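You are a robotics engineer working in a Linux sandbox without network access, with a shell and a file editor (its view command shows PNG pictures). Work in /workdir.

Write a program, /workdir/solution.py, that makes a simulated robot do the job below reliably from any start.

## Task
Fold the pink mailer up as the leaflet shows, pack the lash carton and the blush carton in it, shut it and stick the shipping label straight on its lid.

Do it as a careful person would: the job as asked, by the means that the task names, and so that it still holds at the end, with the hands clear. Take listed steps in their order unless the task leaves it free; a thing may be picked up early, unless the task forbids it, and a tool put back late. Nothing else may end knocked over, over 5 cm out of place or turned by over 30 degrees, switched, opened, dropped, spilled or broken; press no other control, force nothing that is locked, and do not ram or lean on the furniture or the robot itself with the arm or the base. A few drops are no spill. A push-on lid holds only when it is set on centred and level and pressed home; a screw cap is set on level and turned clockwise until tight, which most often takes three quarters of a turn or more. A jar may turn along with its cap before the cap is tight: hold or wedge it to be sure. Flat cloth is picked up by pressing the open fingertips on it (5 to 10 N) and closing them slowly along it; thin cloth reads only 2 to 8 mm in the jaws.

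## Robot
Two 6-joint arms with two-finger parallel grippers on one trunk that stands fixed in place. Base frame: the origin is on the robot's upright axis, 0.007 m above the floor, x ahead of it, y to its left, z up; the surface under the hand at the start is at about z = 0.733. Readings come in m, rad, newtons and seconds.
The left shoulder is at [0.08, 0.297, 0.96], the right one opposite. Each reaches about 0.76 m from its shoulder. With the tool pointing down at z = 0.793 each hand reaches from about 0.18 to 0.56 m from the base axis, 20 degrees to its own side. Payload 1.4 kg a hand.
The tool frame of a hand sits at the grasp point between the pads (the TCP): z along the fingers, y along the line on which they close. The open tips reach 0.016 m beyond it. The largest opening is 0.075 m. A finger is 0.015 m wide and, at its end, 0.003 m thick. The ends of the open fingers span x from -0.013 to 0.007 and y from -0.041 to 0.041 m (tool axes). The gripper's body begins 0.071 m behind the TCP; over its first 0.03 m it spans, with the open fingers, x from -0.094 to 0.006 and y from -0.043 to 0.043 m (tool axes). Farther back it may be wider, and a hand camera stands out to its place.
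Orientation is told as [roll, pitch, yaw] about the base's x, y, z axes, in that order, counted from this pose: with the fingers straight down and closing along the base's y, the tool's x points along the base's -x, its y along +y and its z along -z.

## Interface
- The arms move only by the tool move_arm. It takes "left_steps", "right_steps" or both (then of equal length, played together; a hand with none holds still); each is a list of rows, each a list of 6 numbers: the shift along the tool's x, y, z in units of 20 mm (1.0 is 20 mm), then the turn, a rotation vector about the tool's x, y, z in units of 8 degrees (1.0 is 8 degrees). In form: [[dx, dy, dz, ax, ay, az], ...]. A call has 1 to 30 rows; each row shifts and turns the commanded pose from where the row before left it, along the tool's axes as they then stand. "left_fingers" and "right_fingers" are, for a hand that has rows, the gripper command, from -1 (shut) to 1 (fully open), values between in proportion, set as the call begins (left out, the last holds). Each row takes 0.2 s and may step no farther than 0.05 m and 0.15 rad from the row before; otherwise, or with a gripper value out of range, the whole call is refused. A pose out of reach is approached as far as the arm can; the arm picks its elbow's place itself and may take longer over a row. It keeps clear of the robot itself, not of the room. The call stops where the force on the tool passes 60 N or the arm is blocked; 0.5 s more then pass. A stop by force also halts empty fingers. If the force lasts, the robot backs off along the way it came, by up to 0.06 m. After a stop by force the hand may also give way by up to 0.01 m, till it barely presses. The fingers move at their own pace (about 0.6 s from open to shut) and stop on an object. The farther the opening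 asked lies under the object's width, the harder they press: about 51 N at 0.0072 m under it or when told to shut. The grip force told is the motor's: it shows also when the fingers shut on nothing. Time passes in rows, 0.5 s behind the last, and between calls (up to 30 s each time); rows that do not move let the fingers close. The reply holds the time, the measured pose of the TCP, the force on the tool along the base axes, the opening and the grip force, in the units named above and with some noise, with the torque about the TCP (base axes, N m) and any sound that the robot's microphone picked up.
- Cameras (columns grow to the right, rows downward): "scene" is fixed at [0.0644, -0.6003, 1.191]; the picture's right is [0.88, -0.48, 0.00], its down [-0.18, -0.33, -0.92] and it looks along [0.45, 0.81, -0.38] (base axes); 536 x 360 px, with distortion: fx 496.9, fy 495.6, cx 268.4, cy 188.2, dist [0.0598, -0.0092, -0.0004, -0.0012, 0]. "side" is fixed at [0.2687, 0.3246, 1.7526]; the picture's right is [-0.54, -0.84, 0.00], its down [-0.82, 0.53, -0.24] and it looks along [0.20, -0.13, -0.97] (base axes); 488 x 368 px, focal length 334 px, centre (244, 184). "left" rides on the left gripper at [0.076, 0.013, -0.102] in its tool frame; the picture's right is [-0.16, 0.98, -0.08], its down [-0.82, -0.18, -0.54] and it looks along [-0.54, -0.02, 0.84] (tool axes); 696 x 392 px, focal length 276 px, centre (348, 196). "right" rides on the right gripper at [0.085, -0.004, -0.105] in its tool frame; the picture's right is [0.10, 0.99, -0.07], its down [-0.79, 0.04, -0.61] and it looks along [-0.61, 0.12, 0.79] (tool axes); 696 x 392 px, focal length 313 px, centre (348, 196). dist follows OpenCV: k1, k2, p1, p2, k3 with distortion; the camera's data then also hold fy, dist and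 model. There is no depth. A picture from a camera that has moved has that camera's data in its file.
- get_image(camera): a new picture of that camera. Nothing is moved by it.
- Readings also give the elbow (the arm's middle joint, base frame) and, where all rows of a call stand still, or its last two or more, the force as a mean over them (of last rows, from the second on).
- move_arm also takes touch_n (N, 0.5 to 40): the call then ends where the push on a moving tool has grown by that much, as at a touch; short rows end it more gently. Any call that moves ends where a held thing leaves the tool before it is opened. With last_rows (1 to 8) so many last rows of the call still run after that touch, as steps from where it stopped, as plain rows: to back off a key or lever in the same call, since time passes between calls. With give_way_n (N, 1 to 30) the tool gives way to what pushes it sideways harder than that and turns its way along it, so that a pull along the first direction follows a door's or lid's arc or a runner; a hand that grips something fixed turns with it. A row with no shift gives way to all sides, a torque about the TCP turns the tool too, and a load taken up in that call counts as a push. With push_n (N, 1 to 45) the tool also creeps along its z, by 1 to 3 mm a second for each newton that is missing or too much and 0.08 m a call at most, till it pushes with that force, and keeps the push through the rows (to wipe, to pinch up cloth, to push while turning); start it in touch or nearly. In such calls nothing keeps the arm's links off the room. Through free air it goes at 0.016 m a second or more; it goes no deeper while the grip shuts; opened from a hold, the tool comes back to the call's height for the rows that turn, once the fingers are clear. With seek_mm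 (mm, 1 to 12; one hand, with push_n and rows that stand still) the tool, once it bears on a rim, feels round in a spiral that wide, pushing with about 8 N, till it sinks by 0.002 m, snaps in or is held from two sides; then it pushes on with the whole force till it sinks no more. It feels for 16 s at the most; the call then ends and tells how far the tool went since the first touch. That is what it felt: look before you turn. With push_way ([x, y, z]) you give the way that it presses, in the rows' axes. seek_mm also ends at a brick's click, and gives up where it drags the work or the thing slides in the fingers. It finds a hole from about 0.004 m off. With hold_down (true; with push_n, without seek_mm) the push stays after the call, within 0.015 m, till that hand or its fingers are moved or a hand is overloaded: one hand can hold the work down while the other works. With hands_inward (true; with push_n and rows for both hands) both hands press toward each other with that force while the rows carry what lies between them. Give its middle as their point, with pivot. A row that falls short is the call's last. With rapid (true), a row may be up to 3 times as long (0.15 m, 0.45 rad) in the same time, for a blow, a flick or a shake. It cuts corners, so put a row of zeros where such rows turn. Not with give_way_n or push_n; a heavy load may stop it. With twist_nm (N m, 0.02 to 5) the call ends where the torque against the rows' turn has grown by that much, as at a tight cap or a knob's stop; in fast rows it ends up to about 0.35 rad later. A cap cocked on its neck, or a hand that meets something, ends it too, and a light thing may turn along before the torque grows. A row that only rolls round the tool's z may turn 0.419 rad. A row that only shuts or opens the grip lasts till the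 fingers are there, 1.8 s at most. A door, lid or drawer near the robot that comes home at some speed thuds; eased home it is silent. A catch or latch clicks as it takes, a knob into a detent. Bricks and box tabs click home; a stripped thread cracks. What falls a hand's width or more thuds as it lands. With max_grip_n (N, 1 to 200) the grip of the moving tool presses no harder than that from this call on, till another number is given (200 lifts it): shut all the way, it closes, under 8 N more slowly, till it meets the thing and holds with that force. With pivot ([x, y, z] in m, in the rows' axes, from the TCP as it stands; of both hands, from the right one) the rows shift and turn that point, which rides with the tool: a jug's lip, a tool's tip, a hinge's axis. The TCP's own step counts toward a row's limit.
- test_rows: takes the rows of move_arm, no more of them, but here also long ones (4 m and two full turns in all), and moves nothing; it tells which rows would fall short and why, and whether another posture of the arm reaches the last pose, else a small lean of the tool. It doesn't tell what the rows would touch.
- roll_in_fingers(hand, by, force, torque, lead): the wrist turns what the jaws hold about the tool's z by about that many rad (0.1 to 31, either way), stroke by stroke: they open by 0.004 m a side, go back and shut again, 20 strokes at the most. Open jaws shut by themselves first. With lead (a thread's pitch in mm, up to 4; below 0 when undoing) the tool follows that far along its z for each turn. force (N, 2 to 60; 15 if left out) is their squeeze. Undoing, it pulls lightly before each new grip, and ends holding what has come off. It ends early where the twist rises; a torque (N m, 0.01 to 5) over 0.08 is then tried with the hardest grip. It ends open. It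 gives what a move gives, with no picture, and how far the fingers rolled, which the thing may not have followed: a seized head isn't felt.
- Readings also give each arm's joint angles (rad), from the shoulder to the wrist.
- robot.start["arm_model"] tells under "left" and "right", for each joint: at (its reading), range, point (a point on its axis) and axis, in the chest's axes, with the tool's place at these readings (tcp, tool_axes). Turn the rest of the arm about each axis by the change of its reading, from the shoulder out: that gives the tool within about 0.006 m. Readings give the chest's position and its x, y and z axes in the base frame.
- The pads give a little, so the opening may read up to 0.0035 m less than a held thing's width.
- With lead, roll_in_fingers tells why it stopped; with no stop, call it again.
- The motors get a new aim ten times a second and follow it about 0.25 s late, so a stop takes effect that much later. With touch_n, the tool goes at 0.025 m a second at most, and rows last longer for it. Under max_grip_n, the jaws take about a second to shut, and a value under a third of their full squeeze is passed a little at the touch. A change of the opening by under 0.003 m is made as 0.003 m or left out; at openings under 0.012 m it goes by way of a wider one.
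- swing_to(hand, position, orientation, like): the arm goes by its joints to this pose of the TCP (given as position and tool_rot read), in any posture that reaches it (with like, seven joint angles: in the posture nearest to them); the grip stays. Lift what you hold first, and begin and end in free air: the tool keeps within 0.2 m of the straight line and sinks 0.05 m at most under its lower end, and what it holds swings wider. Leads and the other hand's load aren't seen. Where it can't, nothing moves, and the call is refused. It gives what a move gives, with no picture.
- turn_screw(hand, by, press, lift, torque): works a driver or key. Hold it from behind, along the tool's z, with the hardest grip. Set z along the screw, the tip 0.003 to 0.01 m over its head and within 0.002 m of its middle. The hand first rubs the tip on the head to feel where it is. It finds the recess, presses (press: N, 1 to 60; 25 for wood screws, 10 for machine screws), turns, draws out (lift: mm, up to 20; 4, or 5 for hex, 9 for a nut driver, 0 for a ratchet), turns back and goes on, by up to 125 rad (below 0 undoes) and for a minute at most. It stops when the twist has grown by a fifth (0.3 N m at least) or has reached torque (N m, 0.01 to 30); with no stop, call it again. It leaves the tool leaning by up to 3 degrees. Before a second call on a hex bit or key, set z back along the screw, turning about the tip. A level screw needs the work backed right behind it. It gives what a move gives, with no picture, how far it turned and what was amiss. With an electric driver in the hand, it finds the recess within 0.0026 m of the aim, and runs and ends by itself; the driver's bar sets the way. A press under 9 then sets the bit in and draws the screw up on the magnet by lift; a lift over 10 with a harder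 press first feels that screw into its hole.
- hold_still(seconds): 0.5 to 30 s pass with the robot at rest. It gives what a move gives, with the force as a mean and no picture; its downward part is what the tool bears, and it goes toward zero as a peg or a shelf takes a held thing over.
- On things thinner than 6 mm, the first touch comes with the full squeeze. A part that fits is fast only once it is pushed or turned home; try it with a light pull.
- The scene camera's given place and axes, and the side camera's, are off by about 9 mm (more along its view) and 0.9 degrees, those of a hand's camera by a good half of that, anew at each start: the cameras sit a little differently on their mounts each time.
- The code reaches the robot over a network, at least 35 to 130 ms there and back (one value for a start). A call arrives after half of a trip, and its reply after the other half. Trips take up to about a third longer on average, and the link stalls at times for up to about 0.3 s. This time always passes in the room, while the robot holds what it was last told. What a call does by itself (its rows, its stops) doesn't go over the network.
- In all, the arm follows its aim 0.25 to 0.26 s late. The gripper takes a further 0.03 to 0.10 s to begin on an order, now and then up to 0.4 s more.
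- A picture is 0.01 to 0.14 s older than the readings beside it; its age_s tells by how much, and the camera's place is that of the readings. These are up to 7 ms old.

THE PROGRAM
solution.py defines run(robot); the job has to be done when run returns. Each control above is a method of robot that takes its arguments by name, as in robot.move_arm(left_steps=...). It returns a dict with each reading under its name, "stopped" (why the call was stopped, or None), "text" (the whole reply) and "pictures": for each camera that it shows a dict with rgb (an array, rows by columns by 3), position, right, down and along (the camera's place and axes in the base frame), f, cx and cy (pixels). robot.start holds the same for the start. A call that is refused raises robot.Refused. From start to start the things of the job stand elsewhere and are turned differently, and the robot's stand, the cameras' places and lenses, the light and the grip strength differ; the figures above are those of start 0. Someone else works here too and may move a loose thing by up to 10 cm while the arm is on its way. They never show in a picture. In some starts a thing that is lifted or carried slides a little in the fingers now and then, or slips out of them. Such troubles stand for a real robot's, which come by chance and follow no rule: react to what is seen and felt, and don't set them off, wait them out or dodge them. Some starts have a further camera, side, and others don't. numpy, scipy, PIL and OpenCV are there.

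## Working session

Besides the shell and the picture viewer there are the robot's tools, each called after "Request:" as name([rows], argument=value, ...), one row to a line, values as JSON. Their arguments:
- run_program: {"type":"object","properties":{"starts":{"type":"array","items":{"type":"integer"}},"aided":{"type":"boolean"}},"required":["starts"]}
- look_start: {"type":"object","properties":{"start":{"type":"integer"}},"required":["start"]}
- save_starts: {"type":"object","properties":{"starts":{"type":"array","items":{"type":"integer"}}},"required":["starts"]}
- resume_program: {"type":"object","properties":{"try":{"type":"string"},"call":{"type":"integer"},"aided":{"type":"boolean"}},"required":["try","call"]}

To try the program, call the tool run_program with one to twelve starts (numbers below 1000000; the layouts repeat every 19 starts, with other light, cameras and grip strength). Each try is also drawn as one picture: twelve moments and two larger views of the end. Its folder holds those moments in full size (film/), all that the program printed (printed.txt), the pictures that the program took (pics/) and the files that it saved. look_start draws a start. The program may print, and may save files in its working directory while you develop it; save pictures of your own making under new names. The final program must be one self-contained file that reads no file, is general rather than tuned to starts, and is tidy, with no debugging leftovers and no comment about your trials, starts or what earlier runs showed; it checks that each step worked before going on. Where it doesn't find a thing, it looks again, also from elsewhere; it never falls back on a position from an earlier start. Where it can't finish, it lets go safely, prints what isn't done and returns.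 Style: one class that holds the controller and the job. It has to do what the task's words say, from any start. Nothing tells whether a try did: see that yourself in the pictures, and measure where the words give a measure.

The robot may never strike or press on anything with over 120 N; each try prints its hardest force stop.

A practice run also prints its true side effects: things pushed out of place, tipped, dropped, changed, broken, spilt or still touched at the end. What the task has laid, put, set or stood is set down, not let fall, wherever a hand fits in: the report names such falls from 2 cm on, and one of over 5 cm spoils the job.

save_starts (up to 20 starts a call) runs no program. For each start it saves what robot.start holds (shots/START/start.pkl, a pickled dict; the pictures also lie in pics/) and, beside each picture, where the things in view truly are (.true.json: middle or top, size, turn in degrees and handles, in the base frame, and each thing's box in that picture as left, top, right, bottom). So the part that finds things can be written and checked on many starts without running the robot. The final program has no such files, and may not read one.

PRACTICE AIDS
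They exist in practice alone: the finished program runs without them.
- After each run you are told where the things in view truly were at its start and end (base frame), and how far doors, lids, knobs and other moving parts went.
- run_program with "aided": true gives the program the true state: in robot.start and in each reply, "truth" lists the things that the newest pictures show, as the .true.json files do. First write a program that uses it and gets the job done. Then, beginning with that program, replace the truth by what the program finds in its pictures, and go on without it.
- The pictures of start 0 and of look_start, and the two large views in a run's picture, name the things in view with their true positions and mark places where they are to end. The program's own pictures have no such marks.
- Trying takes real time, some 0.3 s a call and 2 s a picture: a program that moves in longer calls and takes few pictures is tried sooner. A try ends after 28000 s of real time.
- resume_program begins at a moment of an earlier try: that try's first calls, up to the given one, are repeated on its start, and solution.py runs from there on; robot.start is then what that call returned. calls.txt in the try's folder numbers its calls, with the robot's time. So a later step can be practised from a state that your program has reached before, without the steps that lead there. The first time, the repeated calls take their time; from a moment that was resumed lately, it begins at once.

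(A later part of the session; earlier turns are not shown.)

```bash
cd /workdir && cat > dev/e8.py <<'EOF'
def dirn(lean,az): return np.array([np.sin(lean*DEG)*np.cos(az*DEG),np.sin(lean*DEG)*np.sin(az*DEG),-np.cos(lean*DEG)])
def experiment(j,tag):
    O=j.robot.opt
    P=lambda p,R,F=(0,0,0):spot(j.box,p,R,F)
    def at(panel,a,place,rot,push=(0,0,0),finger=0):
        f=folded({panel:a})[panel]
        return spot(j.box,carry(f,place)-finger*rot[:,1],rot,f[:3,:3]@np.array(push,float))
    def go(*ps,tag='',**k): j.move(left=list(ps),**{'speed':100,**k}); status(j,tag,'left')
    RR=aimed(dirn(47,168),dirn(90,-60)); x=-30; w=25
    lean=lambda a,p=0: aimed((np.tan(p*DEG),np.sin(a*DEG),-np.cos(a*DEG)),(-1,0,0))
    fg=-w/2*np.sign(lean(0)[1,1])
    E=lambda a,l,out=0,up=0,f=0,ft=0,g=1,p=0: at('front',a,(x,-119.4-out,up),lean(l,p),(0,f,ft),fg*g)
    L=O.get('L',15); F=O.get('F',11)
    j.move(fingers={'right':0,'left':w},right=[P((x+25,35,60),RR),P((x+25,35,10),RR)],left=[E(0,L,6,80),E(0,L,6,10)])
    j.move(right=[P((x+25,35,4),RR),P((x+25,35,4),RR,(0,0,-32))]); status(j,'',"right"); j.settle('left'); j.look('left')
    go(E(0,L,6,0,0,-4)); go(E(0,L,2,0,3,-4),E(0,L,0,0,F+2,-4),tag='in'); snap(j,'fl')
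    for a in (0,6,12,20,30,40,50): go(E(a,L,0,1,F,min(5,a*.4)),tag=a)
    go(E(50,L,0,1,3,3),E(40,L,20),E(3,25,10,2),tag='free'); j.look('scene'); j.box=j.gauge@true_box(j.robot.T)
    H=lambda a,f=3,ft=5: E(a,25,-10*np.sin((a+25)*DEG),-10*np.cos((a+25)*DEG),f,ft,p=(a-12)/3)
    go(H(12,0,0),H(12,3,0),H(20,4,2),H(35,3,4),tag='hook'); snap(j,'l')
    go(H(50,2),H(65,0),E(65,25,-18,0,1,5,p=20),tag='hook')
    G=lambda a,l,ft=5,f=2: E(a,l,-15,-1,f,ft,p=25)
    go(G(80,20),G(100,10),tag=100); go(G(120,5),G(140,0,9),tag=140); snap(j,'l')
    j.note(j.robot.hold_still(seconds=6)); status(j,'held','left')
    go(G(130,5,3,1),G(110,10,1,0),G(90,15,0,0),G(55,25,0,0),tag='back'); snap(j,'l'); j.look('scene'); keep(j,'front')
    for i in range(3):
        go(G(80,20,0,0),G(100,10,2),G(120,5,4),G(140,0,9),G(130,5,3,1),G(110,10,1,0),G(90,15,0,0),G(60,25,0,0),tag='cycle')
EOF
./build.sh dev/e8.py && python3 rep.py
```

```text
[2 5.8] r[-4 36 6] F[ 1 -0 33] w0.0 box[-0 -0 -0] 0 | R.tip>floor:33
[4 6.5] l[ -30 -116  4] F[ 0 -0 6] w25.0 box[-0 -0 -0] 0 | R.tip>floor:33 L.tip>table:5
[5 7.6] in l[ -29 -107  4] F[ -1 -14 4] w25.8 box[-0 0 -0] -0 | L.tip>table:7 R.tip>floor:33 L.tip>front:8
[6 8.3] 0 l[ -29 -107  4] F[ -0 -11 -1] w25.7 box[-0 0 -0] -0 | L.tip>table:3 R.tip>floor:33 L.tip>front:6
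[7 9.0] 6 l[ -29 -106 10] F[ -0 -11 -3] w25.8 box[-0 0 -0] -0 fw=5 | R.tip>floor:33 L.tip>front:5
[8 9.7] 12 l[ -29 -105 16] F[ 0 -12 -4] w25.8 box[-0 0 -0] -0 fw=11 | R.tip>floor:33 L.tip>front:5
[9 10.4] 20 l[ -30 -103 24] F[ 0 -12 -3] w25.8 box[-0 1 -0] -0 fw=18 | R.tip>floor:33 L.tip>front:5
[10 11.1] 30 l[-30 -99 33] F[ 0 -12 -1] w25.8 box[-0 1 -0] -0 fw=26 | R.tip>floor:33 L.tip>front:5
[11 11.8] 40 l[-30 -95 40] F[ 0 -12 0] w25.7 box[-0 1 -0] -0 fw=34 | R.tip>floor:33 L.tip>front:8
[12 12.5] 50 l[-30 -90 46] F[ 0 -12 2] w25.7 box[-0 1 -0] -0 fw=40 | R.tip>floor:33 L.tip>front:7
[13 14.4] free l[ -29 -116 12] F[0 1 1] w25.0 box[-0 1 -0] -0 fw=15 | R.tip>floor:33 L.tip>front:4
[15 15.7] hook l[-28 -92 34] F[ 3 -4 -2] w25.3 box[-0 0 0] -0 fw=36 | R.tip>floor:33 L.tip>front:5
[16 16.8] hook l[-26 -72 48] F[ 1 -9 4] w25.5 box[-0 0 -0] -0 fw=59 | R.tip>floor:36 L.tip>front:6 R.cam>front:3
[17 17.9] 100 l[-24 -75 43] F[ -1 -16 7] w25.9 box[-0 1 -0] -0 fw=59 | R.tip>floor:32 L.tip>front:11 R.cam>front:4 L.fing>front:8
[18 18.8] 140 l[-24 -79 38] F[ -6 -23 22] w26.7 box[-0 1 -0] -0 fw=59 | R.tip>floor:32 L.tip>front:23 L.fing>front:9 R.cam>front:4
[19 24.8] held l[-22 -80 32] F[ -4 -20 18] w26.8 box[ 0 2 -0] -0 fw=59 | R.tip>floor:32 L.tip>front:22 L.fing>front:12 R.cam>front:7
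[20 26.5] back l[-26 -85 39] F[ 2 1 -1] w25.2 box[0 2 0] -0 fw=44 | R.tip>floor:33 L.tip>front:12 L.fing>front:12 R.cam>front:5
[22 29.4] cycle l[-27 -83 40] F[ 1 0 -0] w25.2 box[0 2 0] -0 fw=46 | R.tip>floor:35 L.tip>front:23 R.cam>front:2 L.fing>front:6
[23 32.1] cycle l[-27 -83 40] F[ 1 0 -1] w25.2 box[0 3 0] -0 fw=46 | R.tip>floor:38 L.tip>front:23 R.cam>front:2 L.fing>front:6
[24 34.8] cycle l[-27 -82 40] F[ 1 0 -1] w25.2 box[0 3 0] -0 fw=46 | R.tip>floor:33 L.tip>front:23 R.cam>front:2 L.fing>front:9
took 5 s
```

```bash
cd /workdir && sed -i 's/m.append((ball_gap(b,L),r\*2,bg,t\*2))/m.append((ball_gap(b,L),r*2,bg,t*2,1.5*min(card_gap(b[6:],B,{"front":a}) for a in(60,90,115,140))))/; s/(-120,-90,-60,-30,0,30)/(-105,-90,-75,-60,-30,0,15)/' /tmp/a.py && python3 /tmp/a.py | tail -12
```

```text
(0, 45, 180, -90, array([  6.,  16., 146.,  40.,  19.]))
(0, 35, 180, -75, array([  5.,  13., 148.,  55.,  25.]))
(0, 52, 180, -105, array([  7.,  16., 140.,  12.,   5.]))
(0, 35, 180, -60, array([  2.,  15., 164.,  62.,  12.]))
(25, 45, 180, -90, array([ 18.,  15., 140.,  40.,  19.]))
(25, 35, 180, -75, array([ 16.,  14., 147.,  55.,  25.]))
(25, 35, 180, -60, array([ 22.,  17., 165.,  62.,  14.]))
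(25, 45, 180, -105, array([  5.,  15., 134.,  32.,  20.]))
(50, 35, 180, -60, array([ 30.,  18., 163.,  62.,  15.]))
(50, 35, 180, -75, array([ 28.,  14., 145.,  55.,  28.]))
(50, 25, 180, -60, array([ 20.,  14., 154.,  65.,  38.]))
(50, 35, 180, -90, array([ 17.,  13., 134.,  48.,  32.]))
```

```bash
cd /workdir && sed -i 's/dirn(47,168),dirn(90,-60)/dirn(38,175),dirn(90,-75)/; s/x+25,35/x+35,40/g' dev/e8.py && ./build.sh dev/e8.py && python3 rep.py | tail -12
```

```text
[12 12.5] 50 l[-34 -51 64] F[-2 -2 0] w25.0 box[-0 2 -0] -1 fw=10 | R.tip>floor:32
[13 14.4] free l[ -29 -116 12] F[0 1 1] w25.0 box[-0 2 -0] -1 fw=10 | R.tip>floor:32
[15 15.7] hook l[-29 -98 30] F[ 3 -6 -1] w25.4 box[-0 0 0] -0 fw=28 | R.tip>floor:32 L.tip>front:6
[16 16.8] hook l[-25 -61 55] F[ 1 -6 3] w25.3 box[ 0 0 -0] -0 fw=73 | R.tip>floor:36 L.tip>front:9
[17 17.9] 100 l[-26 -40 53] F[ 0 -8 3] w25.3 box[ 0 0 -0] -0 fw=96 | R.tip>floor:32 L.tip>front:6
[18 18.8] 140 l[-26 -10 37] F[ 0 -8 9] w25.3 box[ 0 0 -0] -0 fw=137 | R.tip>floor:32 L.tip>front:9
[19 24.8] held l[-26 -12 35] F[ 1 -5 9] w25.3 box[-0 0 -0] -0 fw=137 | R.tip>floor:32 L.tip>front:9
[20 26.5] back l[-30 -73 44] F[ 1 3 -0] w25.0 box[-0 0 -0] -0 fw=78 | R.tip>floor:32 L.tip>front:9
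[22 29.4] cycle l[-30 -70 46] F[ 1 3 -0] w25.0 box[-0 0 -0] -0 fw=78 | R.tip>floor:32 L.tip>front:9
[23 32.1] cycle l[-30 -70 46] F[ 1 3 -0] w25.0 box[-0 0 -0] -0 fw=79 | R.tip>floor:32 L.tip>front:9
[24 34.8] cycle l[-30 -70 46] F[ 1 3 -0] w25.0 box[-0 0 -0] -0 fw=79 | R.tip>floor:32 L.tip>front:9
took 4 s
```

Request:
resume_program(try="008_start9", call=23, aided=true)

```text
start 9: the program ran to its end; ended at 65 s after 26 calls; force stops 0; side effects: order box is still touched; picture: runs/026_start9/film.png
truly, at the start (base frame, m): pink mailer middle [0.439, 0.037, 0.74], turned -90.0 degrees; lash carton middle [0.579, 0.375, 0.748], turned 176.0 degrees; pink mailer inside top [0.443, 0.037, 0.742], turned -90.0 degrees; blush carton middle [0.628, 0.262, 0.748], turned -131.0 degrees; shipping label middle [0.562, -0.211, 0.814], turned -124.0 degrees; pink mailer right front ear middle [0.353, -0.083, 0.74], turned to -0.0 degrees (shut 90.0, open 0.0); pink mailer right outer wall middle [0.44, -0.093, 0.74], turned to -0.0 degrees (shut 90.0, open 0.0); pink mailer right wall top middle [0.44, -0.128, 0.74], turned to 0.0 degrees (shut 90.0, open 0.0); pink mailer right inner wall middle [0.44, -0.162, 0.74], turned to 0.0 degrees (shut 90.0, open 0.0); pink mailer front wall middle [0.352, 0.037, 0.74], turned to 0.0 degrees (shut 90.0, open 0.0); pink mailer right back ear middle [0.526, -0.083, 0.74], turned to 0.0 degrees (shut 90.0, open 0.0); pink mailer back wall middle [0.528, 0.037, 0.74], turned to -0.0 degrees (shut 90.0, open 0.0); pink mailer left front ear middle [0.353, 0.157, 0.74], turned to -0.0 degrees (shut 90.0, open 0.0); label feeder middle [0.596, -0.234, 0.776], turned -124.0 degrees; pink mailer left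 outer wall middle [0.439, 0.167, 0.74], turned to -0.0 degrees (shut 90.0, open 0.0); pink mailer right lid wing middle [0.614, -0.073, 0.74], turned to 0.0 degrees (shut 90.0, open 0.0)
truly, at the end (base frame, m): pink mailer middle [0.441, 0.037, 0.74], turned -90.0 degrees; lash carton middle [0.579, 0.375, 0.748], turned 176.0 degrees; pink mailer inside top [0.445, 0.037, 0.742], turned -90.0 degrees; blush carton middle [0.628, 0.262, 0.748], turned -131.0 degrees; shipping label middle [0.562, -0.211, 0.814], turned -124.0 degrees; pink mailer back wall middle [0.529, 0.036, 0.74], turned to 0.0 degrees (shut 90.0, open 0.0); pink mailer front wall middle [0.353, 0.038, 0.741], turned to -0.0 degrees (shut 90.0, open 0.0); pink mailer left front ear middle [0.355, 0.158, 0.741], turned to 0.0 degrees (shut 90.0, open 0.0); pink mailer right back ear middle [0.527, -0.084, 0.741], turned to 0.0 degrees (shut 90.0, open 0.0); pink mailer right outer wall middle [0.44, -0.093, 0.741], turned to 0.0 degrees (shut 90.0, open 0.0); pink mailer left outer wall middle [0.442, 0.167, 0.741], turned to 0.0 degrees (shut 90.0, open 0.0); pink mailer lid middle [0.615, 0.036, 0.741], turned to 0.0 degrees (shut 90.0, open 0.0); pink mailer left back ear middle [0.529, 0.156, 0.741], turned to 0.0 degrees (shut 90.0, open 0.0); pink mailer right wall top middle [0.44, -0.128, 0.741], turned to 0.0 degrees (shut 90.0, open 0.0); pink mailer left wall top middle [0.442, 0.202, 0.741], turned to -0.0 degrees (shut 90.0, open 0.0); pink mailer right lid wing middle [0.615, -0.075, 0.741], turned to 0.0 degrees (shut 90.0, open 0.0)
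truly, parts that move: pink mailer right front ear turns from 90 (shut) to 0 (open) degrees: -0 at the start, -0 to -0 on the way, 0 at the end; pink mailer right outer wall turns from 90 (shut) to 0 (open) degrees: -0 at the start, -0 to 0.1 on the way, 0 at the end; pink mailer right wall top turns from 90 (shut) to 0 (open) degrees: 0 at the start, 0 to 0 on the way, 0 at the end; pink mailer right inner wall turns from 90 (shut) to 0 (open) degrees: 0 at the start, 0 to 0 on the way, 0 at the end; pink mailer front wall turns from 90 (shut) to 0 (open) degrees: 0 at the start, 0 to 0 on the way, -0 at the end; pink mailer right back ear turns from 90 (shut) to 0 (open) degrees: 0 at the start, 0 to 0 on the way, 0 at the end; pink mailer back wall turns from 90 (shut) to 0 (open) degrees: -0 at the start, -0 to -0 on the way, 0 at the end; pink mailer left front ear turns from 90 (shut) to 0 (open) degrees: -0 at the start, -0 to -0 on the way, 0 at the end
```

```bash
cd /workdir && ./last.sh
```

```text
## runs/026_start9
resumed /workdir/runs/008_start9/state_23_cal.pkl
[25 31.2] r[ 12 36 -10] F[ 1 1 30] w0.0 box[0 0 0] -0 
[29 33.7] l[ -30 -116  6] F[-2 -2 10] w24.9 box[0 0 0] -0 
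[30 34.9] in l[-29 -60 27] F[ 2 1 -0] w25.1 box[0 1 0] -1 
[31 35.8] 0 l[-28 -61 28] F[ 4 3 -2] w25.1 box[0 1 0] -1 
[32 36.6] 6 l[-30 -62 32] F[-2 0 -3] w25.1 box[0 1 0] -1 
[33 37.6] 12 l[-27 -57 45] F[ 3 2 -2] w25.1 box[0 1 0] -1 
[34 38.4] 20 l[-29 -55 49] F[-0 -1 -2] w25.1 box[0 1 0] -1 
[35 39.2] 30 l[-31 -55 55] F[-1 -0 -1] w25.1 box[0 1 0] -1 
[36 40.1] 40 l[-32 -55 57] F[ 0 -0 1] w25.1 box[0 1 0] -1 
[37 40.9] 50 l[-32 -51 61] F[-1 -2 -1] w25.1 box[0 1 0] -1 
[38 42.9] free l[ -29 -118 11] F[-0 2 2] w25.1 box[0 1 0] -1 
[40 44.4] hook l[-24 -72 48] F[ 0 0 -2] w25.1 box[-0 1 0] -0 
[41 45.6] hook l[-25 -41 65] F[2 2 1] w25.1 box[-0 1 0] -0 
[42 46.8] 100 l[-35 -23 53] F[-2 -3 0] w25.1 box[-0 1 0] -0 
[43 47.9] 140 l[-42 -5 16] F[-2 -5 2] w25.1 box[-0 1 0] -0 
[44 54.5] held l[-42 -4 16] F[-1 -2 1] w25.1 box[-0 1 0] -0 
[45 56.3] back l[-30 -74 42] F[ 2 2 -1] w25.1 box[-0 1 0] -0 
== state 46 front
[47 59.6] cycle l[-30 -72 45] F[ 3 4 -2] w25.1 box[-0 1 0] -0 
[48 62.4] cycle l[-29 -72 44] F[ 3 4 -2] w25.1 box[-0 1 0] -0 
[49 65.1] cycle l[-30 -71 44] F[ 3 4 -2] w25.1 box[-0 1 0] -0 
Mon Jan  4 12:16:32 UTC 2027
```

```bash
cd /workdir && cat >> dev/devlib.py <<'EOF'
def dirn(lean,az): return np.array([np.sin(lean*DEG)*np.cos(az*DEG),np.sin(lean*DEG)*np.sin(az*DEG),-np.cos(lean*DEG)])
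EOF
cat > dev/e9.py <<'EOF'
def experiment(j,tag):
    P=lambda p,R,F=(0,0,0):spot(j.box,p,R,F)
    RR=aimed(dirn(25,170),(0,-1,0))
    j.move(fingers={'right':0},right=[P((50,0,60),RR),P((50,0,10),RR)],left=[j.hover('left',380,280,150)])
    j.move(right=[P((50,0,4),RR),P((50,0,4),RR,(0,0,-30))]); status(j,'',"right")
    for mode,lean in (('pad',-8),('pad',2),('pad',12),('pad',22),('front',-8),('front',2),('front',12),('front',22)):
        w=25 if mode=='pad' else 0
        def edge(x,z,f=0,fz=0):
            R=aimed((np.tan(lean*DEG),0,-1),(0,-1,0) if mode=='pad' else (1,-.5,0)); c=R[:,1]*np.sign(R[0,1])
            return P(np.array((x-229,0,z))+c*w/2,R,(f,0,-fz))
        if mode=='front': break
        def go(*ps,**k): j.move(left=list(ps),speed=100,**k); return carry(invert(j.box),j.tip('left')[:3,3]+(edge(0,0)[0][:3,3]-carry(j.box,(-229,0,0)))*-1)[[0,2]].round(1),(j.box[:3,:3].T@j.force('left'))[[0,2]].round()
        for f in (3,5,8):
            go(edge(-6,20),edge(-6,8),fingers={'left':w})
            if f==3: j.look('left')
            a=go(edge(-6,0,0,3)); b=go(edge(-3,0,2,3),edge(0,0,f,3),edge(0,0,f+2,2))
            c=go(edge(0,2,f,0),edge(0,8,f),edge(0,14,f),edge(1,22,f)); A=true_angles(j.robot.fresh)
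            dprint(mode,lean,f,*a,*b,*c,[A.get('left '+k) for k in('outer','top','inner')])
            go(edge(-10,25)); j.box=j.gauge@true_box(j.robot.T)
EOF
./build.sh dev/e9.py && python3 rep.py | tail -4
```

```text
pad 22 3 [-235.8    0.7] [0. 4.] [-228.8    0.9] [-5.  2.] [-227.3   20.6] [-3. -1.] [np.float64(5.2410768558038265), np.float64(3.579793150941288), np.float64(3.285251590341713)]
pad 22 5 [-237.9    0.6] [-1.  4.] [-228.7    0.9] [-7.  2.] [-227.    21.3] [-5. -1.] [np.float64(4.991139401099231), np.float64(4.104233447211494), np.float64(3.81752320407909)]
pad 22 8 [-237.9    0.6] [-1.  4.] [-228.5    0.9] [-10.   2.] [-226.3   22.4] [-8. -0.] [np.float64(4.338314425089548), np.float64(5.256979950449923), np.float64(4.990030346313091)]
took 7 s
```

Request:
resume_program(try="008_start9", call=23, aided=true)

```text
start 9: the program ran to its end; ended at 95 s after 66 calls; force stops 0; side effects: order box is still touched; picture: runs/027_start9/film.png
truly, at the start (base frame, m): pink mailer middle [0.439, 0.037, 0.74], turned -90.0 degrees; lash carton middle [0.579, 0.375, 0.748], turned 176.0 degrees; pink mailer inside top [0.443, 0.037, 0.742], turned -90.0 degrees; blush carton middle [0.628, 0.262, 0.748], turned -131.0 degrees; shipping label middle [0.562, -0.211, 0.814], turned -124.0 degrees; pink mailer right front ear middle [0.353, -0.083, 0.74], turned to -0.0 degrees (shut 90.0, open 0.0); pink mailer right outer wall middle [0.44, -0.093, 0.74], turned to -0.0 degrees (shut 90.0, open 0.0); pink mailer right wall top middle [0.44, -0.128, 0.74], turned to 0.0 degrees (shut 90.0, open 0.0); pink mailer right inner wall middle [0.44, -0.162, 0.74], turned to 0.0 degrees (shut 90.0, open 0.0); pink mailer front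 wall middle [0.352, 0.037, 0.74], turned to 0.0 degrees (shut 90.0, open 0.0); pink mailer right back ear middle [0.526, -0.083, 0.74], turned to 0.0 degrees (shut 90.0, open 0.0); pink mailer back wall middle [0.528, 0.037, 0.74], turned to -0.0 degrees (shut 90.0, open 0.0); pink mailer left front ear middle [0.353, 0.157, 0.74], turned to -0.0 degrees (shut 90.0, open 0.0); label feeder middle [0.596, -0.234, 0.776], turned -124.0 degrees; pink mailer left outer wall middle [0.439, 0.167, 0.74], turned to -0.0 degrees (shut 90.0, open 0.0); pink mailer right lid wing middle [0.614, -0.073, 0.74], turned to 0.0 degrees (shut 90.0, open 0.0)
truly, at the end (base frame, m): pink mailer middle [0.44, 0.036, 0.74], turned -90.0 degrees; lash carton middle [0.579, 0.375, 0.748], turned 176.0 degrees; pink mailer inside top [0.444, 0.036, 0.742], turned -90.0 degrees; blush carton middle [0.628, 0.262, 0.748], turned -131.0 degrees; shipping label middle [0.562, -0.211, 0.814], turned -124.0 degrees; pink mailer left inner wall middle [0.439, 0.235, 0.741], turned to 0.5 degrees (shut 90.0, open 0.0); pink mailer right outer wall middle [0.44, -0.094, 0.741], turned to 0.0 degrees (shut 90.0, open 0.0); pink mailer left wall top middle [0.439, 0.201, 0.741], turned to 0.3 degrees (shut 90.0, open 0.0); pink mailer right wall top middle [0.44, -0.129, 0.741], turned to -0.0 degrees (shut 90.0, open 0.0); pink mailer right back ear middle [0.527, -0.084, 0.741], turned to 0.0 degrees (shut 90.0, open 0.0); pink mailer right front ear middle [0.353, -0.084, 0.741], turned to 0.0 degrees (shut 90.0, open 0.0); pink mailer left outer wall middle [0.439, 0.166, 0.74], turned to -0.0 degrees (shut 90.0, open 0.0); pink mailer back wall middle [0.528, 0.036, 0.74], turned to 0.0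 degrees (shut 90.0, open 0.0); pink mailer front wall middle [0.352, 0.036, 0.741], turned to 0.0 degrees (shut 90.0, open 0.0); pink mailer right inner wall middle [0.44, -0.163, 0.741], turned to -0.0 degrees (shut 90.0, open 0.0); pink mailer left back ear middle [0.526, 0.156, 0.741], turned to 0.0 degrees (shut 90.0, open 0.0)
truly, parts that move: pink mailer right front ear turns from 90 (shut) to 0 (open) degrees: -0 at the start, -0 to -0 on the way, 0 at the end; pink mailer right outer wall turns from 90 (shut) to 0 (open) degrees: -0 at the start, -0 to -0 on the way, 0 at the end; pink mailer right wall top turns from 90 (shut) to 0 (open) degrees: 0 at the start, 0 to 0 on the way, -0 at the end; pink mailer right inner wall turns from 90 (shut) to 0 (open) degrees: 0 at the start, 0 to 0 on the way, -0 at the end; pink mailer front wall turns from 90 (shut) to 0 (open) degrees: 0 at the start, 0 to 0 on the way, 0 at the end; pink mailer right back ear turns from 90 (shut) to 0 (open) degrees: 0 at the start, 0 to 0 on the way, 0 at the end; pink mailer back wall turns from 90 (shut) to 0 (open) degrees: -0 at the start, -0 to -0 on the way, 0 at the end; pink mailer left front ear turns from 90 (shut) to 0 (open) degrees: -0 at the start, -0 to -0 on the way, 0 at the end
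```

```bash
cd /workdir && ./last.sh
```

```text
## runs/027_start9
resumed /workdir/runs/008_start9/state_23_cal.pkl
[25 29.7] r[55 -3 -4] F[ 0 -0 28] w0.0 box[0 0 0] -0 
pad -8 3 [-234.1    6.3] [-0.  6.] [-218.5    6.5] [-2.  3.] [-217.3   19.1] [ 0. -2.] [0.0, -0.0, 0.0]
pad -8 5 [-235.2    6.2] [-1.  7.] [-212.3    6. ] [-4.  3.] [-205.6   19.4] [-1. -1.] [0.0, -0.1, 0.1]
pad -8 8 [-235.6    6.5] [1. 7.] [-190.6    5.5] [-2.  2.] [-188.1   19.8] [-0. -1.] [0.0, -0.1, 0.1]
pad 2 3 [-235.    2.] [0. 4.] [-224.8    2.4] [-4.  2.] [-216.5   20.4] [-1. -2.] [0.5, 0.9, 0.7]
pad 2 5 [-233.9    1.6] [-1.  4.] [-224.1    2.8] [-6.  2.] [-207.3   20.8] [ 0. -2.] [0.1, 0.8, 0.9]
pad 2 8 [-235.8    1.7] [-0.  6.] [-221.4    2.6] [-10.   3.] [-220.6   22.4] [-7. -1.] [3.0, 5.8, 5.5]
pad 12 3 [-235.4    0.6] [-0.  6.] [-225.4    1.5] [-5.  3.] [-225.3   18.8] [-2. -0.] [5.3, 2.7, 2.3]
pad 12 5 [-237.3    0.2] [-0.  5.] [-224.1    1.8] [-6. -1.] [-223.4   20.7] [-5. -2.] [5.2, 4.1, 3.6]
pad 12 8 [-234.5    0.6] [-2.  2.] [-223.     1.9] [-9.  2.] [-222.2   21.8] [-6.  0.] [3.6, 6.0, 5.6]
pad 22 3 [-238.1    0.9] [-0.  6.] [-225.6    1.9] [-4. -1.] [-225.7   20.2] [-0. -1.] [5.2, 3.2, 2.8]
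pad 22 5 [-237.3    0.4] [-1.  7.] [-224.9    2. ] [-6.  1.] [-224.1   20.6] [-4. -1.] [5.0, 3.9, 3.5]
pad 22 8 [-236.8    0.4] [1. 3.] [-223.8    2.1] [-10.   1.] [-223.    22.4] [-6. -0.] [3.6, 5.6, 5.3]
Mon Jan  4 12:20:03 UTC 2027
```

```bash
cd /workdir && cat > /tmp/a.py <<'EOF'
import sys; sys.path.insert(0,'/workdir')
from lib import *
ims=[]
for run,idx in(('runs/026_start9',[0]),('runs/027_start9',[1,3])):
    j,V,L=replay(run); V=[v for v in V if v['name']=='left']
    for i in idx:
        v=V[i]; B=v['box']; k=4
        tr=j.trace_blank(v,B,(14,8,6,4,3))
        tool=v['eye']@invert(j.mount['left'])
        if tr: print('tip model',carry(invert(B)@tool,TIP),'seen',carry(tr[0]@invert(j.mount['left']),TIP))
        im=cv2.resize(v['rgb'],None,fx=k,fy=k,interpolation=cv2.INTER_CUBIC); im=np.uint8(255*(im/255)**.6)
        p,_=along_edges(np.c_[OUTLINE,np.full(len(OUTLINE),CARD)],4)
        for q in project(v,carry(B,p))[0]: cv2.circle(im,tuple(np.int32((q+.5)*k).clip(-9999,9999)),2,(0,0,255),-1)
        pts=[(x,s*(12.5+y),z) for s in(-1,1) for x,y,z in((6.5,0,16),(6.5,2,16),(-6,0,16),(6.5,0,0),(6.5,0,-20))]
        Q=(project(v,carry(tool,pts))[0]+.5)*k
        for q in Q: cv2.circle(im,tuple(np.int32(q)),2,(0,255,0),-1)
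        c=np.int32(Q.mean(0)); ims.append(im[c[1]-220:c[1]+220,c[0]-240:c[0]+240,::-1])
print(j.errors, j.gauge)
cv2.imwrite('v/a.png',np.hstack(ims))
EOF
python3 /tmp/a.py
```

```text
tip model [-224.5    0.8   16.9] seen [-223.5    1.6   17.3]
{'left': array([ 0. , -0. ,  0. ,  0. ,  0. ,  0.1,  0. ,  0. ,  0. , -0.3, -0.2, -0.3]), 'right': array([-0. ,  0. ,  0. ,  0. ,  0. ,  0. ,  0. ,  0. ,  0. ,  0.3,  0.2,  0.3])} [[ 1.   0.   0.  -7.7]
 [-0.   1.   0.   1.1]
 [ 0.   0.   1.  -0.4]
 [ 0.   0.   0.   1. ]]
```

View /workdir/v/a.png

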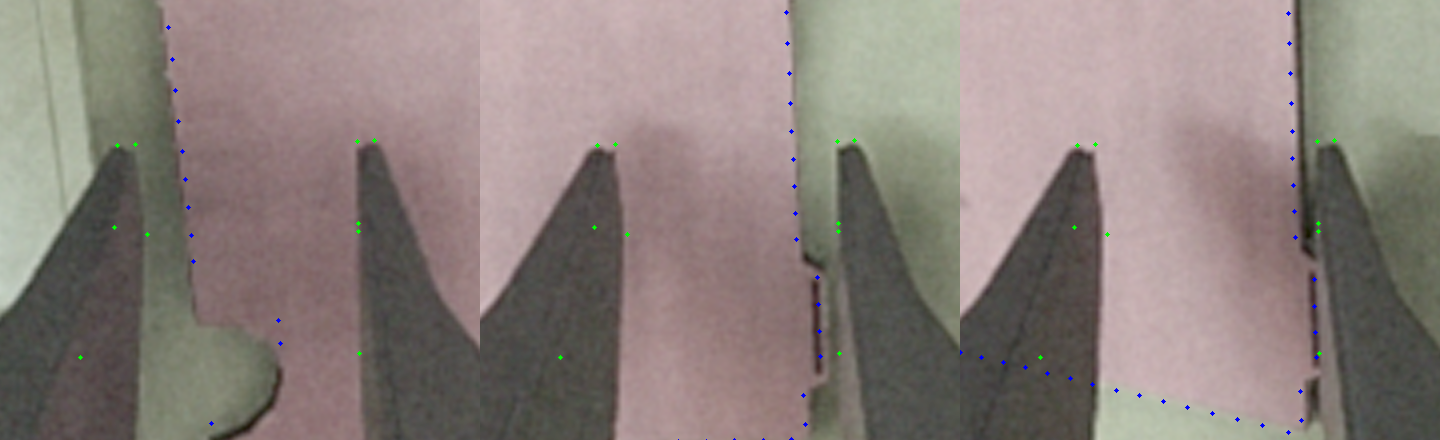

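```bash
cd /workdir
cat > src/e_fold.py <<'EOF'
    # ---------------------------------------------------------------- path points on the mailer

    def near(self, hand, place, along, camera=(0, -1, 0), push=(0, 0, 0), pad=(0, 0, 0), on=BASE):
        """A path point in the mailer's frame, given for the left hand and mirrored for the right.

        pad leads from place to the middle of the jaws; on is a panel's frame that carries it all along.
        """
        flip = np.array([SIDE[hand], 1, 1])
        rot = aimed(flip * along, flip * camera)
        shift = rot[:, 1] * np.sign(rot[:, 1] @ (flip * pad)) * np.linalg.norm(pad)
        return spot(self.box @ on, flip * place + shift, rot, flip * push)

    def round_side(self, hand, crease, y, radius, angle, lean, inward=0, lift=0, pad=0, on=BASE):
        """A path point on an arc about a side crease (x, z), pushing toward the crease and along the arc."""
        c, s = np.cos(angle * DEG), np.sin(angle * DEG)
        return self.near(hand, (crease[0] - radius * c, y, crease[1] + radius * s), slant(lean, 0), pad=(pad, 0, 0),
                         push=(inward * c + lift * s, 0, lift * c - inward * s), on=on)

    def hold_floor(self, hand, x, y, force=28):
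        point = lambda z, push=0: self.near(hand, (x, y, z), slant(38, 5), slant(90, -105), (0, 0, -push))
        self.move(fingers={hand: 0}, **{hand: [point(110), point(8), point(4), point(4, force)]})

    def let_go(self, hand, back=(0, 0, 100), width=None):
        """Takes the load off a hand, opens it to width and draws it back (in the mailer's axes, mirrored)."""
        tip = self.goal[hand][0]
        away = pose(self.box[:3, :3] @ (np.array([SIDE[hand], 1, 1]) * back)) @ tip
        self.move(fingers=None if width is None else {hand: width}, **{hand: [(tip, np.zeros(3)), (away, np.zeros(3))]})

    def grip(self, hand, force=200):
        """Shuts the jaws where they are; gives the width of what they hold."""
        self.move(fingers={hand: 0}, squeeze=force, **{hand: [self.goal[hand]] * (2 if force > 50 else 4)})
        return self.opening(hand)

    # ---------------------------------------------------------------- folding the tray

    def prise(self, hand, crease, y, length, lean, squeeze=200):
        """Bends a flat side panel up by its cut edge, gets a finger under it and pinches it."""
        arc = lambda *values, **more: self.round_side(hand, (crease, 0.5), y, *values, **more)
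        self.move(fingers={hand: 30}, **{hand: [arc(length + 10, 0, 18, pad=15, on=pose((0, 0, z))) for z in (60, 10)]})
        path = [arc(length + 10, 0, 18, 0, -3, 15), arc(length + 3, 0, 18, 2, -3, 15), arc(length, 0, 18, 5, -3, 15),
                arc(length, 0, 18, 8, -2, 15), arc(length, 2, 18, 7, 0, 15)]
        path += [arc(length, angle, 18, 7, 3, 15) for angle in (12, 24, 36, 50)]
        self.move(speed=100, **{hand: path})
        status(self, "V", hand)
        self.move(speed=120, **{hand: [arc(length, 45, 18, 0, 0, 15), arc(length + 18, 25, 25, 0, 0, 15),
                                       arc(length + 14, 3, lean, 0, 0, 15)]})
        status(self, "free", hand)
        self.move(speed=100, **{hand: [arc(length - 10, 3, lean, 1, -1, 15), arc(length - 10, 25, lean, 2, 1, 15),
                                       arc(length - 17, 90 - lean, lean, 0, 1)]})
        status(self, "under", hand)
        return self.grip(hand, squeeze) > 1

    def start_wall(self, wall):
        """Starts the front or back wall's crease by pulling the wall up by its left ear."""
        way = PANELS[wall][1][1]
        if not self.prise("left", -95, 90 * way, 52, 45, squeeze=20):
            raise RuntimeError("no ear")
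        status(self, "ear", "left")
        path = []
        for angle in (15, 30, 45, 55, 40, 25):
            tip, push = self.round_side("left", (-95, 1), 90 * way, 35, 45, 45, -4 * (angle != 25), 4 * (angle != 25),
                                        on=folded({wall: angle})[wall])
            tip[:3, :3] = self.round_side("left", (0, 0), 0, 0, 0, 45, on=folded({wall: angle * (0.8 if way > 0 else 0.5)})[wall])[0][:3, :3]
            self.move(left=[(tip, push)])
            status(self, angle, "left")
            if angle == 55: snap(self, "l")
        self.let_go("left", (-40, 0, 50), 30)
        status(self, "free", "left")

    def crease_front(self):
        """Folds the front wall right over, so that it springs back to nearly upright."""
        def point(angle, lean, depth, below, inward=0, lift=0):
            frame = folded({"front": angle})["front"]
            along = slant(lean, 90) + [min(0.45, angle / 150), 0, 0]
            return self.near("left", carry(frame, (-30, depth - 119.4, -below)), along, (-1, 0, 0),
                             frame[:3, :3] @ [0, inward, lift], (0, 10, 0))
        self.move(fingers={"left": 20}, left=[self.near("left", (-110, -140, 90), slant(25, 60), (-1, -0.5, 0)), point(22, 25, -25, 0), point(12, 25, -15, 8)])
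        self.move(speed=100, left=[point(12, 25, 6, 8, 2), point(22, 25, 7, 7, 4, 2), point(35, 25, 9, 5, 3, 4),
                                   point(50, 25, 10, 3, 2, 5), point(65, 25, 15, 1, 1, 5), point(82, 20, 15, 1, 2, 5),
                                   point(100, 10, 15, 1, 2, 5), point(120, 5, 15, 1, 2, 6), point(142, 0, 15, 1, 2, 11)])
        status(self, "over", "left"); snap(self, "l")
        self.note(self.robot.hold_still(seconds=5))
        self.move(left=[point(130, 5, 15, 1, 1, 3), point(110, 10, 15, 1), point(90, 15, 15, 1), point(60, 20, 10, 1),
                        point(65, 20, -40, 1)])

    def crease_back(self):
        """Raises the back wall and the lid by the left wing and folds them right over."""
        def point(angle, x, push=(0, 0, 0), pad=0, y=183):
            frame = folded({"back": angle})["back"]
            if angle < 90:
                along, camera = slant(52, 0), frame[:3, :3] @ [0, -1, 0]
            else:
                rot = turn(0, (angle - 90) * DEG)
                along, camera = rot @ slant(52, 0), rot @ [0, 0, -1]
            return self.near("left", carry(frame, (x, y, 1.3)), along, camera, push, pad * frame[:3, 2])
        self.move(fingers={"left": 60}, left=[point(25, -185, pad=30), point(6, -175, pad=30), point(6, -110, pad=30)])
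        status(self, "under", "left"); snap(self, "bl")
        for a in (20, 35, 50, 65):
            self.move(left=[point(a - 7, -108, pad=30), point(a, -105, (0, -2.5 * np.sin(a * DEG), 2.5 * np.cos(a * DEG)), 30)])
            status(self, a, "left")
        self.move(left=[point(90, -105, (0, -2, 0))]); snap(self, "l")
        self.grip("left"); status(self, "grip", "left")
        self.move(left=[point(90, -105, (0, -2, -6))])
        self.let_go("right", (-130, -30, 130))
        self.move(right=[self.near("right", (-290, -60, 170), slant(10, 0), slant(90, -130))])
        status(self, "alone", "left")
        for a in (110, 130, 143):
            self.move(left=[point(a - 8, -105, (0, -1.5, -6)), point(a, -105, (0, -1, -6))]); status(self, a, "left")
        snap(self, "l")
        self.note(self.robot.hold_still(seconds=5))
        self.move(left=[point(a, -105, (0, 0, -4)) for a in (130, 115, 100, 86)])
        self.let_go("left", (-70, 0, 40), 50)

EOF
python3 - <<'EOF'
s=open('/workdir/src/a_head.py').read()
s=s.replace('''def aimed(along''','''def slant(lean, heading):
    """The direction that leans from straight down toward a heading, both in degrees."""
    return turn(2, heading * DEG) @ [np.sin(lean * DEG), 0, -np.cos(lean * DEG)]


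def aimed(along''')
open('/workdir/src/a_head.py','w').write(s)
s=open('/workdir/src/b_core.py').read()
s=s.replace("speed=150, **paths","speed=150, squeeze=None, **paths")
s=s.replace('''        self.send(stops, {hand + "_fingers": width / 37.5 - 1 for hand, width in (fingers or {}).items()})''','''        options = {hand + "_fingers": width / 37.5 - 1 for hand, width in (fingers or {}).items()}
        self.send(stops, options if squeeze is None else dict(options, max_grip_n=squeeze))''')
open('/workdir/src/b_core.py','w').write(s)
EOF
cat > dev/e10.py <<'EOF'
def relocate(j):
    j.look('scene'); j.box=j.gauge@true_box(j.robot.T); j.box[2,3]=j.table; status(j,'seen')
def steps(j):
    def front0():
        j.move(left=[j.hover('left',380,280,150)]); j.hold_floor('right',-5,25); status(j,'hold','right'); j.start_wall('front')
    yield 'front0',front0
    yield 'front',j.crease_front
    def back0():
        j.move(left=[j.near('left',(-180,-60,120),slant(18,0))]); j.start_wall('back')
    yield 'back0',back0
    yield 'back',j.crease_back
EOF
cat > dev/chain.py <<'EOF'
def experiment(j,tag):
    if tag is None:
        j.calibrate(); j.gauge=j.box@invert(true_box(j.robot.T)); keep(j,'cal'); tag='cal'
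    todo=list(steps(j)); names=[t for t,_ in todo]
    for t,f in todo[names.index(tag)+1 if tag in names else 0:][:int(j.robot.opt.get('k',99))]:
        f(); relocate(j); keep(j,t)
EOF
./build.sh dev/e10.py dev/chain.py && python3 rep.py x=400 y=37 yaw=-82
```

```text
[2 6.0] hold r[ 7 25 5] F[ 0 0 29] w0.0 box[-0 -0 -0] 0 | R.tip>floor:29
[4 10.4] V l[-115 -90 45] F[-8 0 3] w30.3 box[ 0 0 -0] 0 lfe=48 | R.tip>floor:29 L.tip>table:9 L.tip>left_front_ear:4
[5 12.3] free l[-150 -89 15] F[1 0 2] w30.0 box[ 0 0 -0] 0 lfe=19 | R.tip>floor:29 L.tip>left_front_ear:4
[6 13.6] under l[-120 -88 27] F[-3 2 0] w30.1 box[ 0 0 -0] 0 lfe=29 | R.tip>floor:29 L.tip>left_front_ear:1
[7 14.9] ear l[-120 -88 26] F[-2 0 -0] w2.5 box[ 0 0 -0] 0 lfe=45 | R.tip>floor:29 L.tip>left_front_ear:5
[8 15.8] 15 l[-120 -84 31] F[ 3 -3 -6] w2.4 box[ 0 0 -0] -0 fw=7 lfe=46 | R.tip>floor:29 L.tip>left_front_ear:12
[9 16.7] 30 l[-122 -74 34] F[ 1 -4 -6] w2.4 box[-0 3 -0] -2 fw=14 lfe=46 | R.tip>floor:40 L.tip>left_front_ear:15
[10 17.6] 45 l[-123 -66 38] F[-0 -7 -4] w2.4 box[-0 5 -0] -2 fw=23 lfe=46 | R.tip>floor:28 L.tip>left_front_ear:22
[11 18.3] 55 l[-124 -61 39] F[-1 -8 -2] w2.4 box[-1 5 -0] -2 fw=29 lfe=46 | R.tip>floor:28 L.tip>left_front_ear:11
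[12 19.2] 40 l[-124 -65 37] F[-2 -1 -5] w2.5 box[-1 5 -0] -2 fw=22 lfe=45 | R.tip>floor:28 L.tip>left_front_ear:13
[13 20.1] 25 l[-124 -71 34] F[-3 3 -1] w2.4 box[-0 5 -0] -2 fw=13 lfe=45 | R.tip>floor:28 L.tip>left_front_ear:17
[14 21.4] free l[-159 -78 86] F[ 2 -1 -2] w30.0 box[-0 5 -0] -2 fw=9 lfe=19 | R.tip>floor:28 L.tip>left_front_ear:1
[15 21.4] seen | 
[17 28.2] over l[-50 3 17] F[-1 -0 1] w20.0 box[ 4 18 -0] -7 fw=10 lfe=19 | R.tip>floor:52 L.tip>front:25
[20 35.1] seen | R.tip>floor:28
[23 42.6] V l[-112 90 48] F[-7 -2 4] w30.3 box[ 0 -0 -0] -0 fw=10 lbe=53 lfe=19 | R.tip>floor:28 L.tip>table:4 L.tip>left_back_ear:8
[24 44.5] free l[-150 89 14] F[ 1 -5 0] w30.0 box[ 0 -0 -0] -0 fw=10 lbe=22 lfe=19 | R.tip>floor:28 L.tip>left_back_ear:7
[25 45.8] under l[-117 90 27] F[-1 4 -0] w30.0 box[ 0 -0 -0] -0 fw=10 lbe=33 lfe=19 | R.tip>floor:28 L.tip>left_back_ear:0 L.fing>left_back_ear:0
[26 47.1] ear l[-120 90 26] F[-1 0 -1] w2.5 box[ 0 -0 -0] -0 fw=10 lbe=45 lfe=19 | R.tip>floor:28 L.tip>left_back_ear:15 L.fing>left_back_ear:2
[27 48.0] 15 l[-120 84 32] F[-0 7 -6] w2.5 box[ 0 -0 -0] -0 bw=12 fw=10 lbe=45 lfe=19 | R.tip>floor:28 L.tip>left_back_ear:7 L.fing>left_back_ear:2
[28 48.9] 30 l[-121 75 38] F[-0 7 -6] w2.5 box[-0 -1 -0] 1 bw=23 fw=10 lbe=45 lfe=19 | R.tip>floor:30 L.tip>left_back_ear:14
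[29 49.8] 45 l[-122 65 41] F[-0 7 -5] w2.5 box[-1 -2 -0] 1 bw=36 fw=10 lbe=45 lfe=19 | R.tip>floor:28 L.tip>left_back_ear:11
[30 50.7] 55 l[-122 59 43] F[-0 8 -4] w2.4 box[-1 -3 -0] 1 bw=42 fw=10 lbe=45 lfe=19 l=-3 | R.tip>floor:28 L.tip>left_back_ear:19 R.slider>lid:4
[31 51.6] 40 l[-123 65 40] F[-1 -0 -3] w2.5 box[-1 -3 -0] 1 bw=32 fw=10 lbe=45 lfe=19 | R.tip>floor:28 R.slider>lid:1 L.tip>left_back_ear:16
[32 52.5] 25 l[-123 73 36] F[-1 -4 1] w2.5 box[-1 -3 -0] 1 bw=19 fw=10 lbe=45 lfe=19 | R.tip>floor:28 L.tip>left_back_ear:9
[33 53.8] free l[-159 76 86] F[ 1 -1 -1] w30.0 box[-1 -3 -0] 1 bw=13 fw=10 lbe=22 lfe=19 | R.tip>floor:28 L.tip>left_back_ear:1
[34 53.8] seen | 
^^^^^^^^^^^^^^^^^^^^^^^^^^^^^^^^^^^^^^^^^^^^^^^^^^^^^^^
  File "/workdir/solution.py", line 368, in move
    stops[hand] += [self.command(hand, between(start, tip, i / count), load + (push - load) * i / count)
                    ~~~~~~~~~~~~^^^^^^^^^^^^^^^^^^^^^^^^^^^^^^^^^^^^^^^^^^^^^^^^^^^^^^^^^^^^^^^^^^^^^^^^
  File "/workdir/solution.py", line 351, in command
    raise RuntimeError(f"the {hand} hand can't reach {tip[:3, 3].round()}")
RuntimeError: the left hand can't reach [580. 205. 816.]

took 7 s
```

View /workdir/v/rep.png

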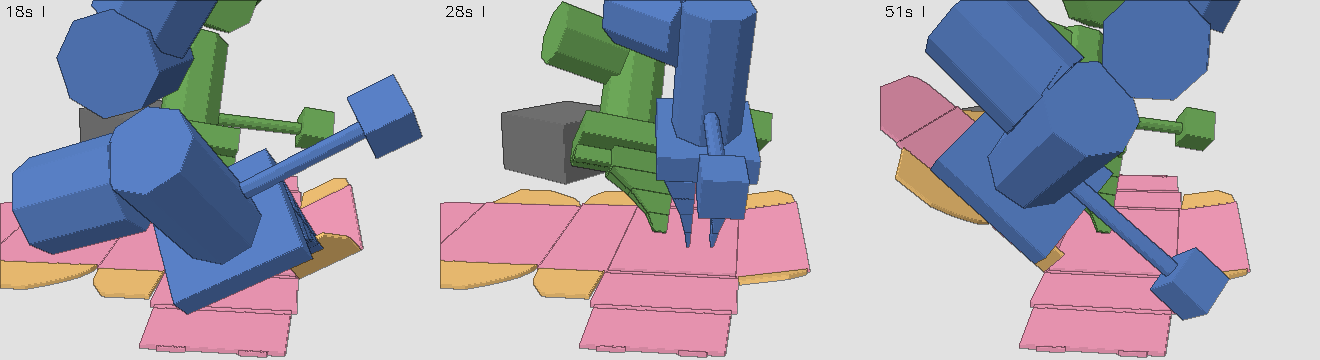

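```bash
cd /workdir && cat >> des.py <<'EOF'
def N(B,hand,*a,**k):
    j=MailerJob.__new__(MailerJob); j.box=B; return j.near(hand,*a,**k)
def search(hand,Bs,grid,others,cards,top=5,w=(1,2,1,2,1.5)):
    """grid rows: x,y,lean,heading,cam (left-hand convention)"""
    O=[np.concatenate([own(OTHER[hand],s)[0] for s in others(B)]) for B in Bs]; res=[]
    print('other',[np.min([own(OTHER[hand],s)[1:] for s in others(B)],0).round() for B in Bs])
    for g in itertools.product(*grid):
        m=[]
        for i,(B,L) in enumerate(zip(Bs,O)):
            b,r,bg,t=own(hand,N(B,hand,(g[0],g[1],4),slant(g[2],g[3]),slant(90,g[4])))
            if r<3: break
            m.append((ball_gap(b,L),r,bg,t,min(card_gap(b[2:],B,c,('floor',)) for c in cards)))
        else: res.append(((np.min(m,0)*w).min(),g,np.min(m,0).round()))
    for r in sorted(res,key=lambda r:-r[0])[:top]: print(r[1],'arm,reach,body,table,card',r[2])
EOF
cat > /tmp/a.py <<'EOF'
import sys; sys.path.insert(0,'/workdir')
from des import *
import des,functools
_f=folded; C={}
des.folded=lambda a:C.setdefault(str(a),None) or C.__setitem__(str(a),_f(a)) or C[str(a)]
Bs=[BX(440,30,0),BX(430,80,-15),BX(430,0,15)]
def push(B,x=-40):
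    return [N(B,'right',carry(folded({'front':a})['front'],(x,-105,0))+[0,8,0],slant(l,90)+[.45,0,0],(-1,0,0)) for a,l in((80,20),(110,18),(140,15))]
print('hold for front overfold')
for x in(0,-30): search('left',Bs,[(x,),(25,40),(15,25,35),(-15,0,20,40),(-180,-160,-135,160)],push,[{'back':80,'front':a} for a in(90,115,140)],3)
def strip(B):
    return [N(B,'right',p,slant(l,0)) for p,l in(((-95,0,30),0),((-75,0,70),0),((-145,0,50),-20),((-55,0,40),10))]
print('hold for strip')
for x in(0,-30,-60): search('left',Bs,[(x,),(-20,0,20),(15,25,35,45),(-20,0,20,40),(-180,-160,-135,-110,-90,160)],strip,[{'back':85,'front':85}],3)
EOF
time python3 /tmp/a.py
```

```text
hold for front overfold
other [array([ 56., 122.,  67.]), array([ 70., 103.,  67.]), array([ 46., 126.,  67.])]
(0, 25, 35, 20, -180) arm,reach,body,table,card [ -7.  37. 199.  39.  -2.]
(0, 25, 35, 40, -135) arm,reach,body,table,card [ -8.  66. 148.  39.  -6.]
(0, 40, 35, 20, -180) arm,reach,body,table,card [ -4.  37. 213.  39.  -6.]
other [array([ 56., 122.,  67.]), array([ 70., 103.,  67.]), array([ 46., 126.,  67.])]
(-30, 40, 35, 20, 160) arm,reach,body,table,card [  2.  10. 194.  35.   5.]
(-30, 40, 35, 40, -160) arm,reach,body,table,card [  6.  56. 183.  39.  -0.]
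(-30, 40, 35, 40, 160) arm,reach,body,table,card [ -6.  16. 183.  31.  -3.]
hold for strip
other [array([ 11., 131.,  56.]), array([  6., 151.,  56.]), array([ 18., 128.,  56.])]
(0, 0, 45, 40, -90) arm,reach,body,table,card [ 48.  50. 104.  31.  12.]
(0, 0, 45, 40, -110) arm,reach,body,table,card [ 31.  52. 102.  26.   8.]
(0, -20, 35, 40, -110) arm,reach,body,table,card [ 7. 56. 92. 37.  7.]
other [array([ 11., 131.,  56.]), array([  6., 151.,  56.]), array([ 18., 128.,  56.])]
(-30, 0, 45, 40, -90) arm,reach,body,table,card [76. 44. 96. 31. 12.]
(-30, 20, 45, 20, -180) arm,reach,body,table,card [ 35.  28. 176.  19.   9.]
(-30, 0, 45, 40, -110) arm,reach,body,table,card [59. 46. 95. 26.  8.]
other [array([ 11., 131.,  56.]), array([  6., 151.,  56.]), array([ 18., 128.,  56.])]
(-60, 0, 45, 40, -90) arm,reach,body,table,card [105.  38.  88.  31.  13.]
(-60, -20, 25, 40, -90) arm,reach,body,table,card [74. 56. 91. 34. 12.]
(-60, 20, 25, 40, -180) arm,reach,body,table,card [ 24.  34. 179.  36.  10.]
real	0m3.839s
user	0m4.002s
sys	0m0.036s
```

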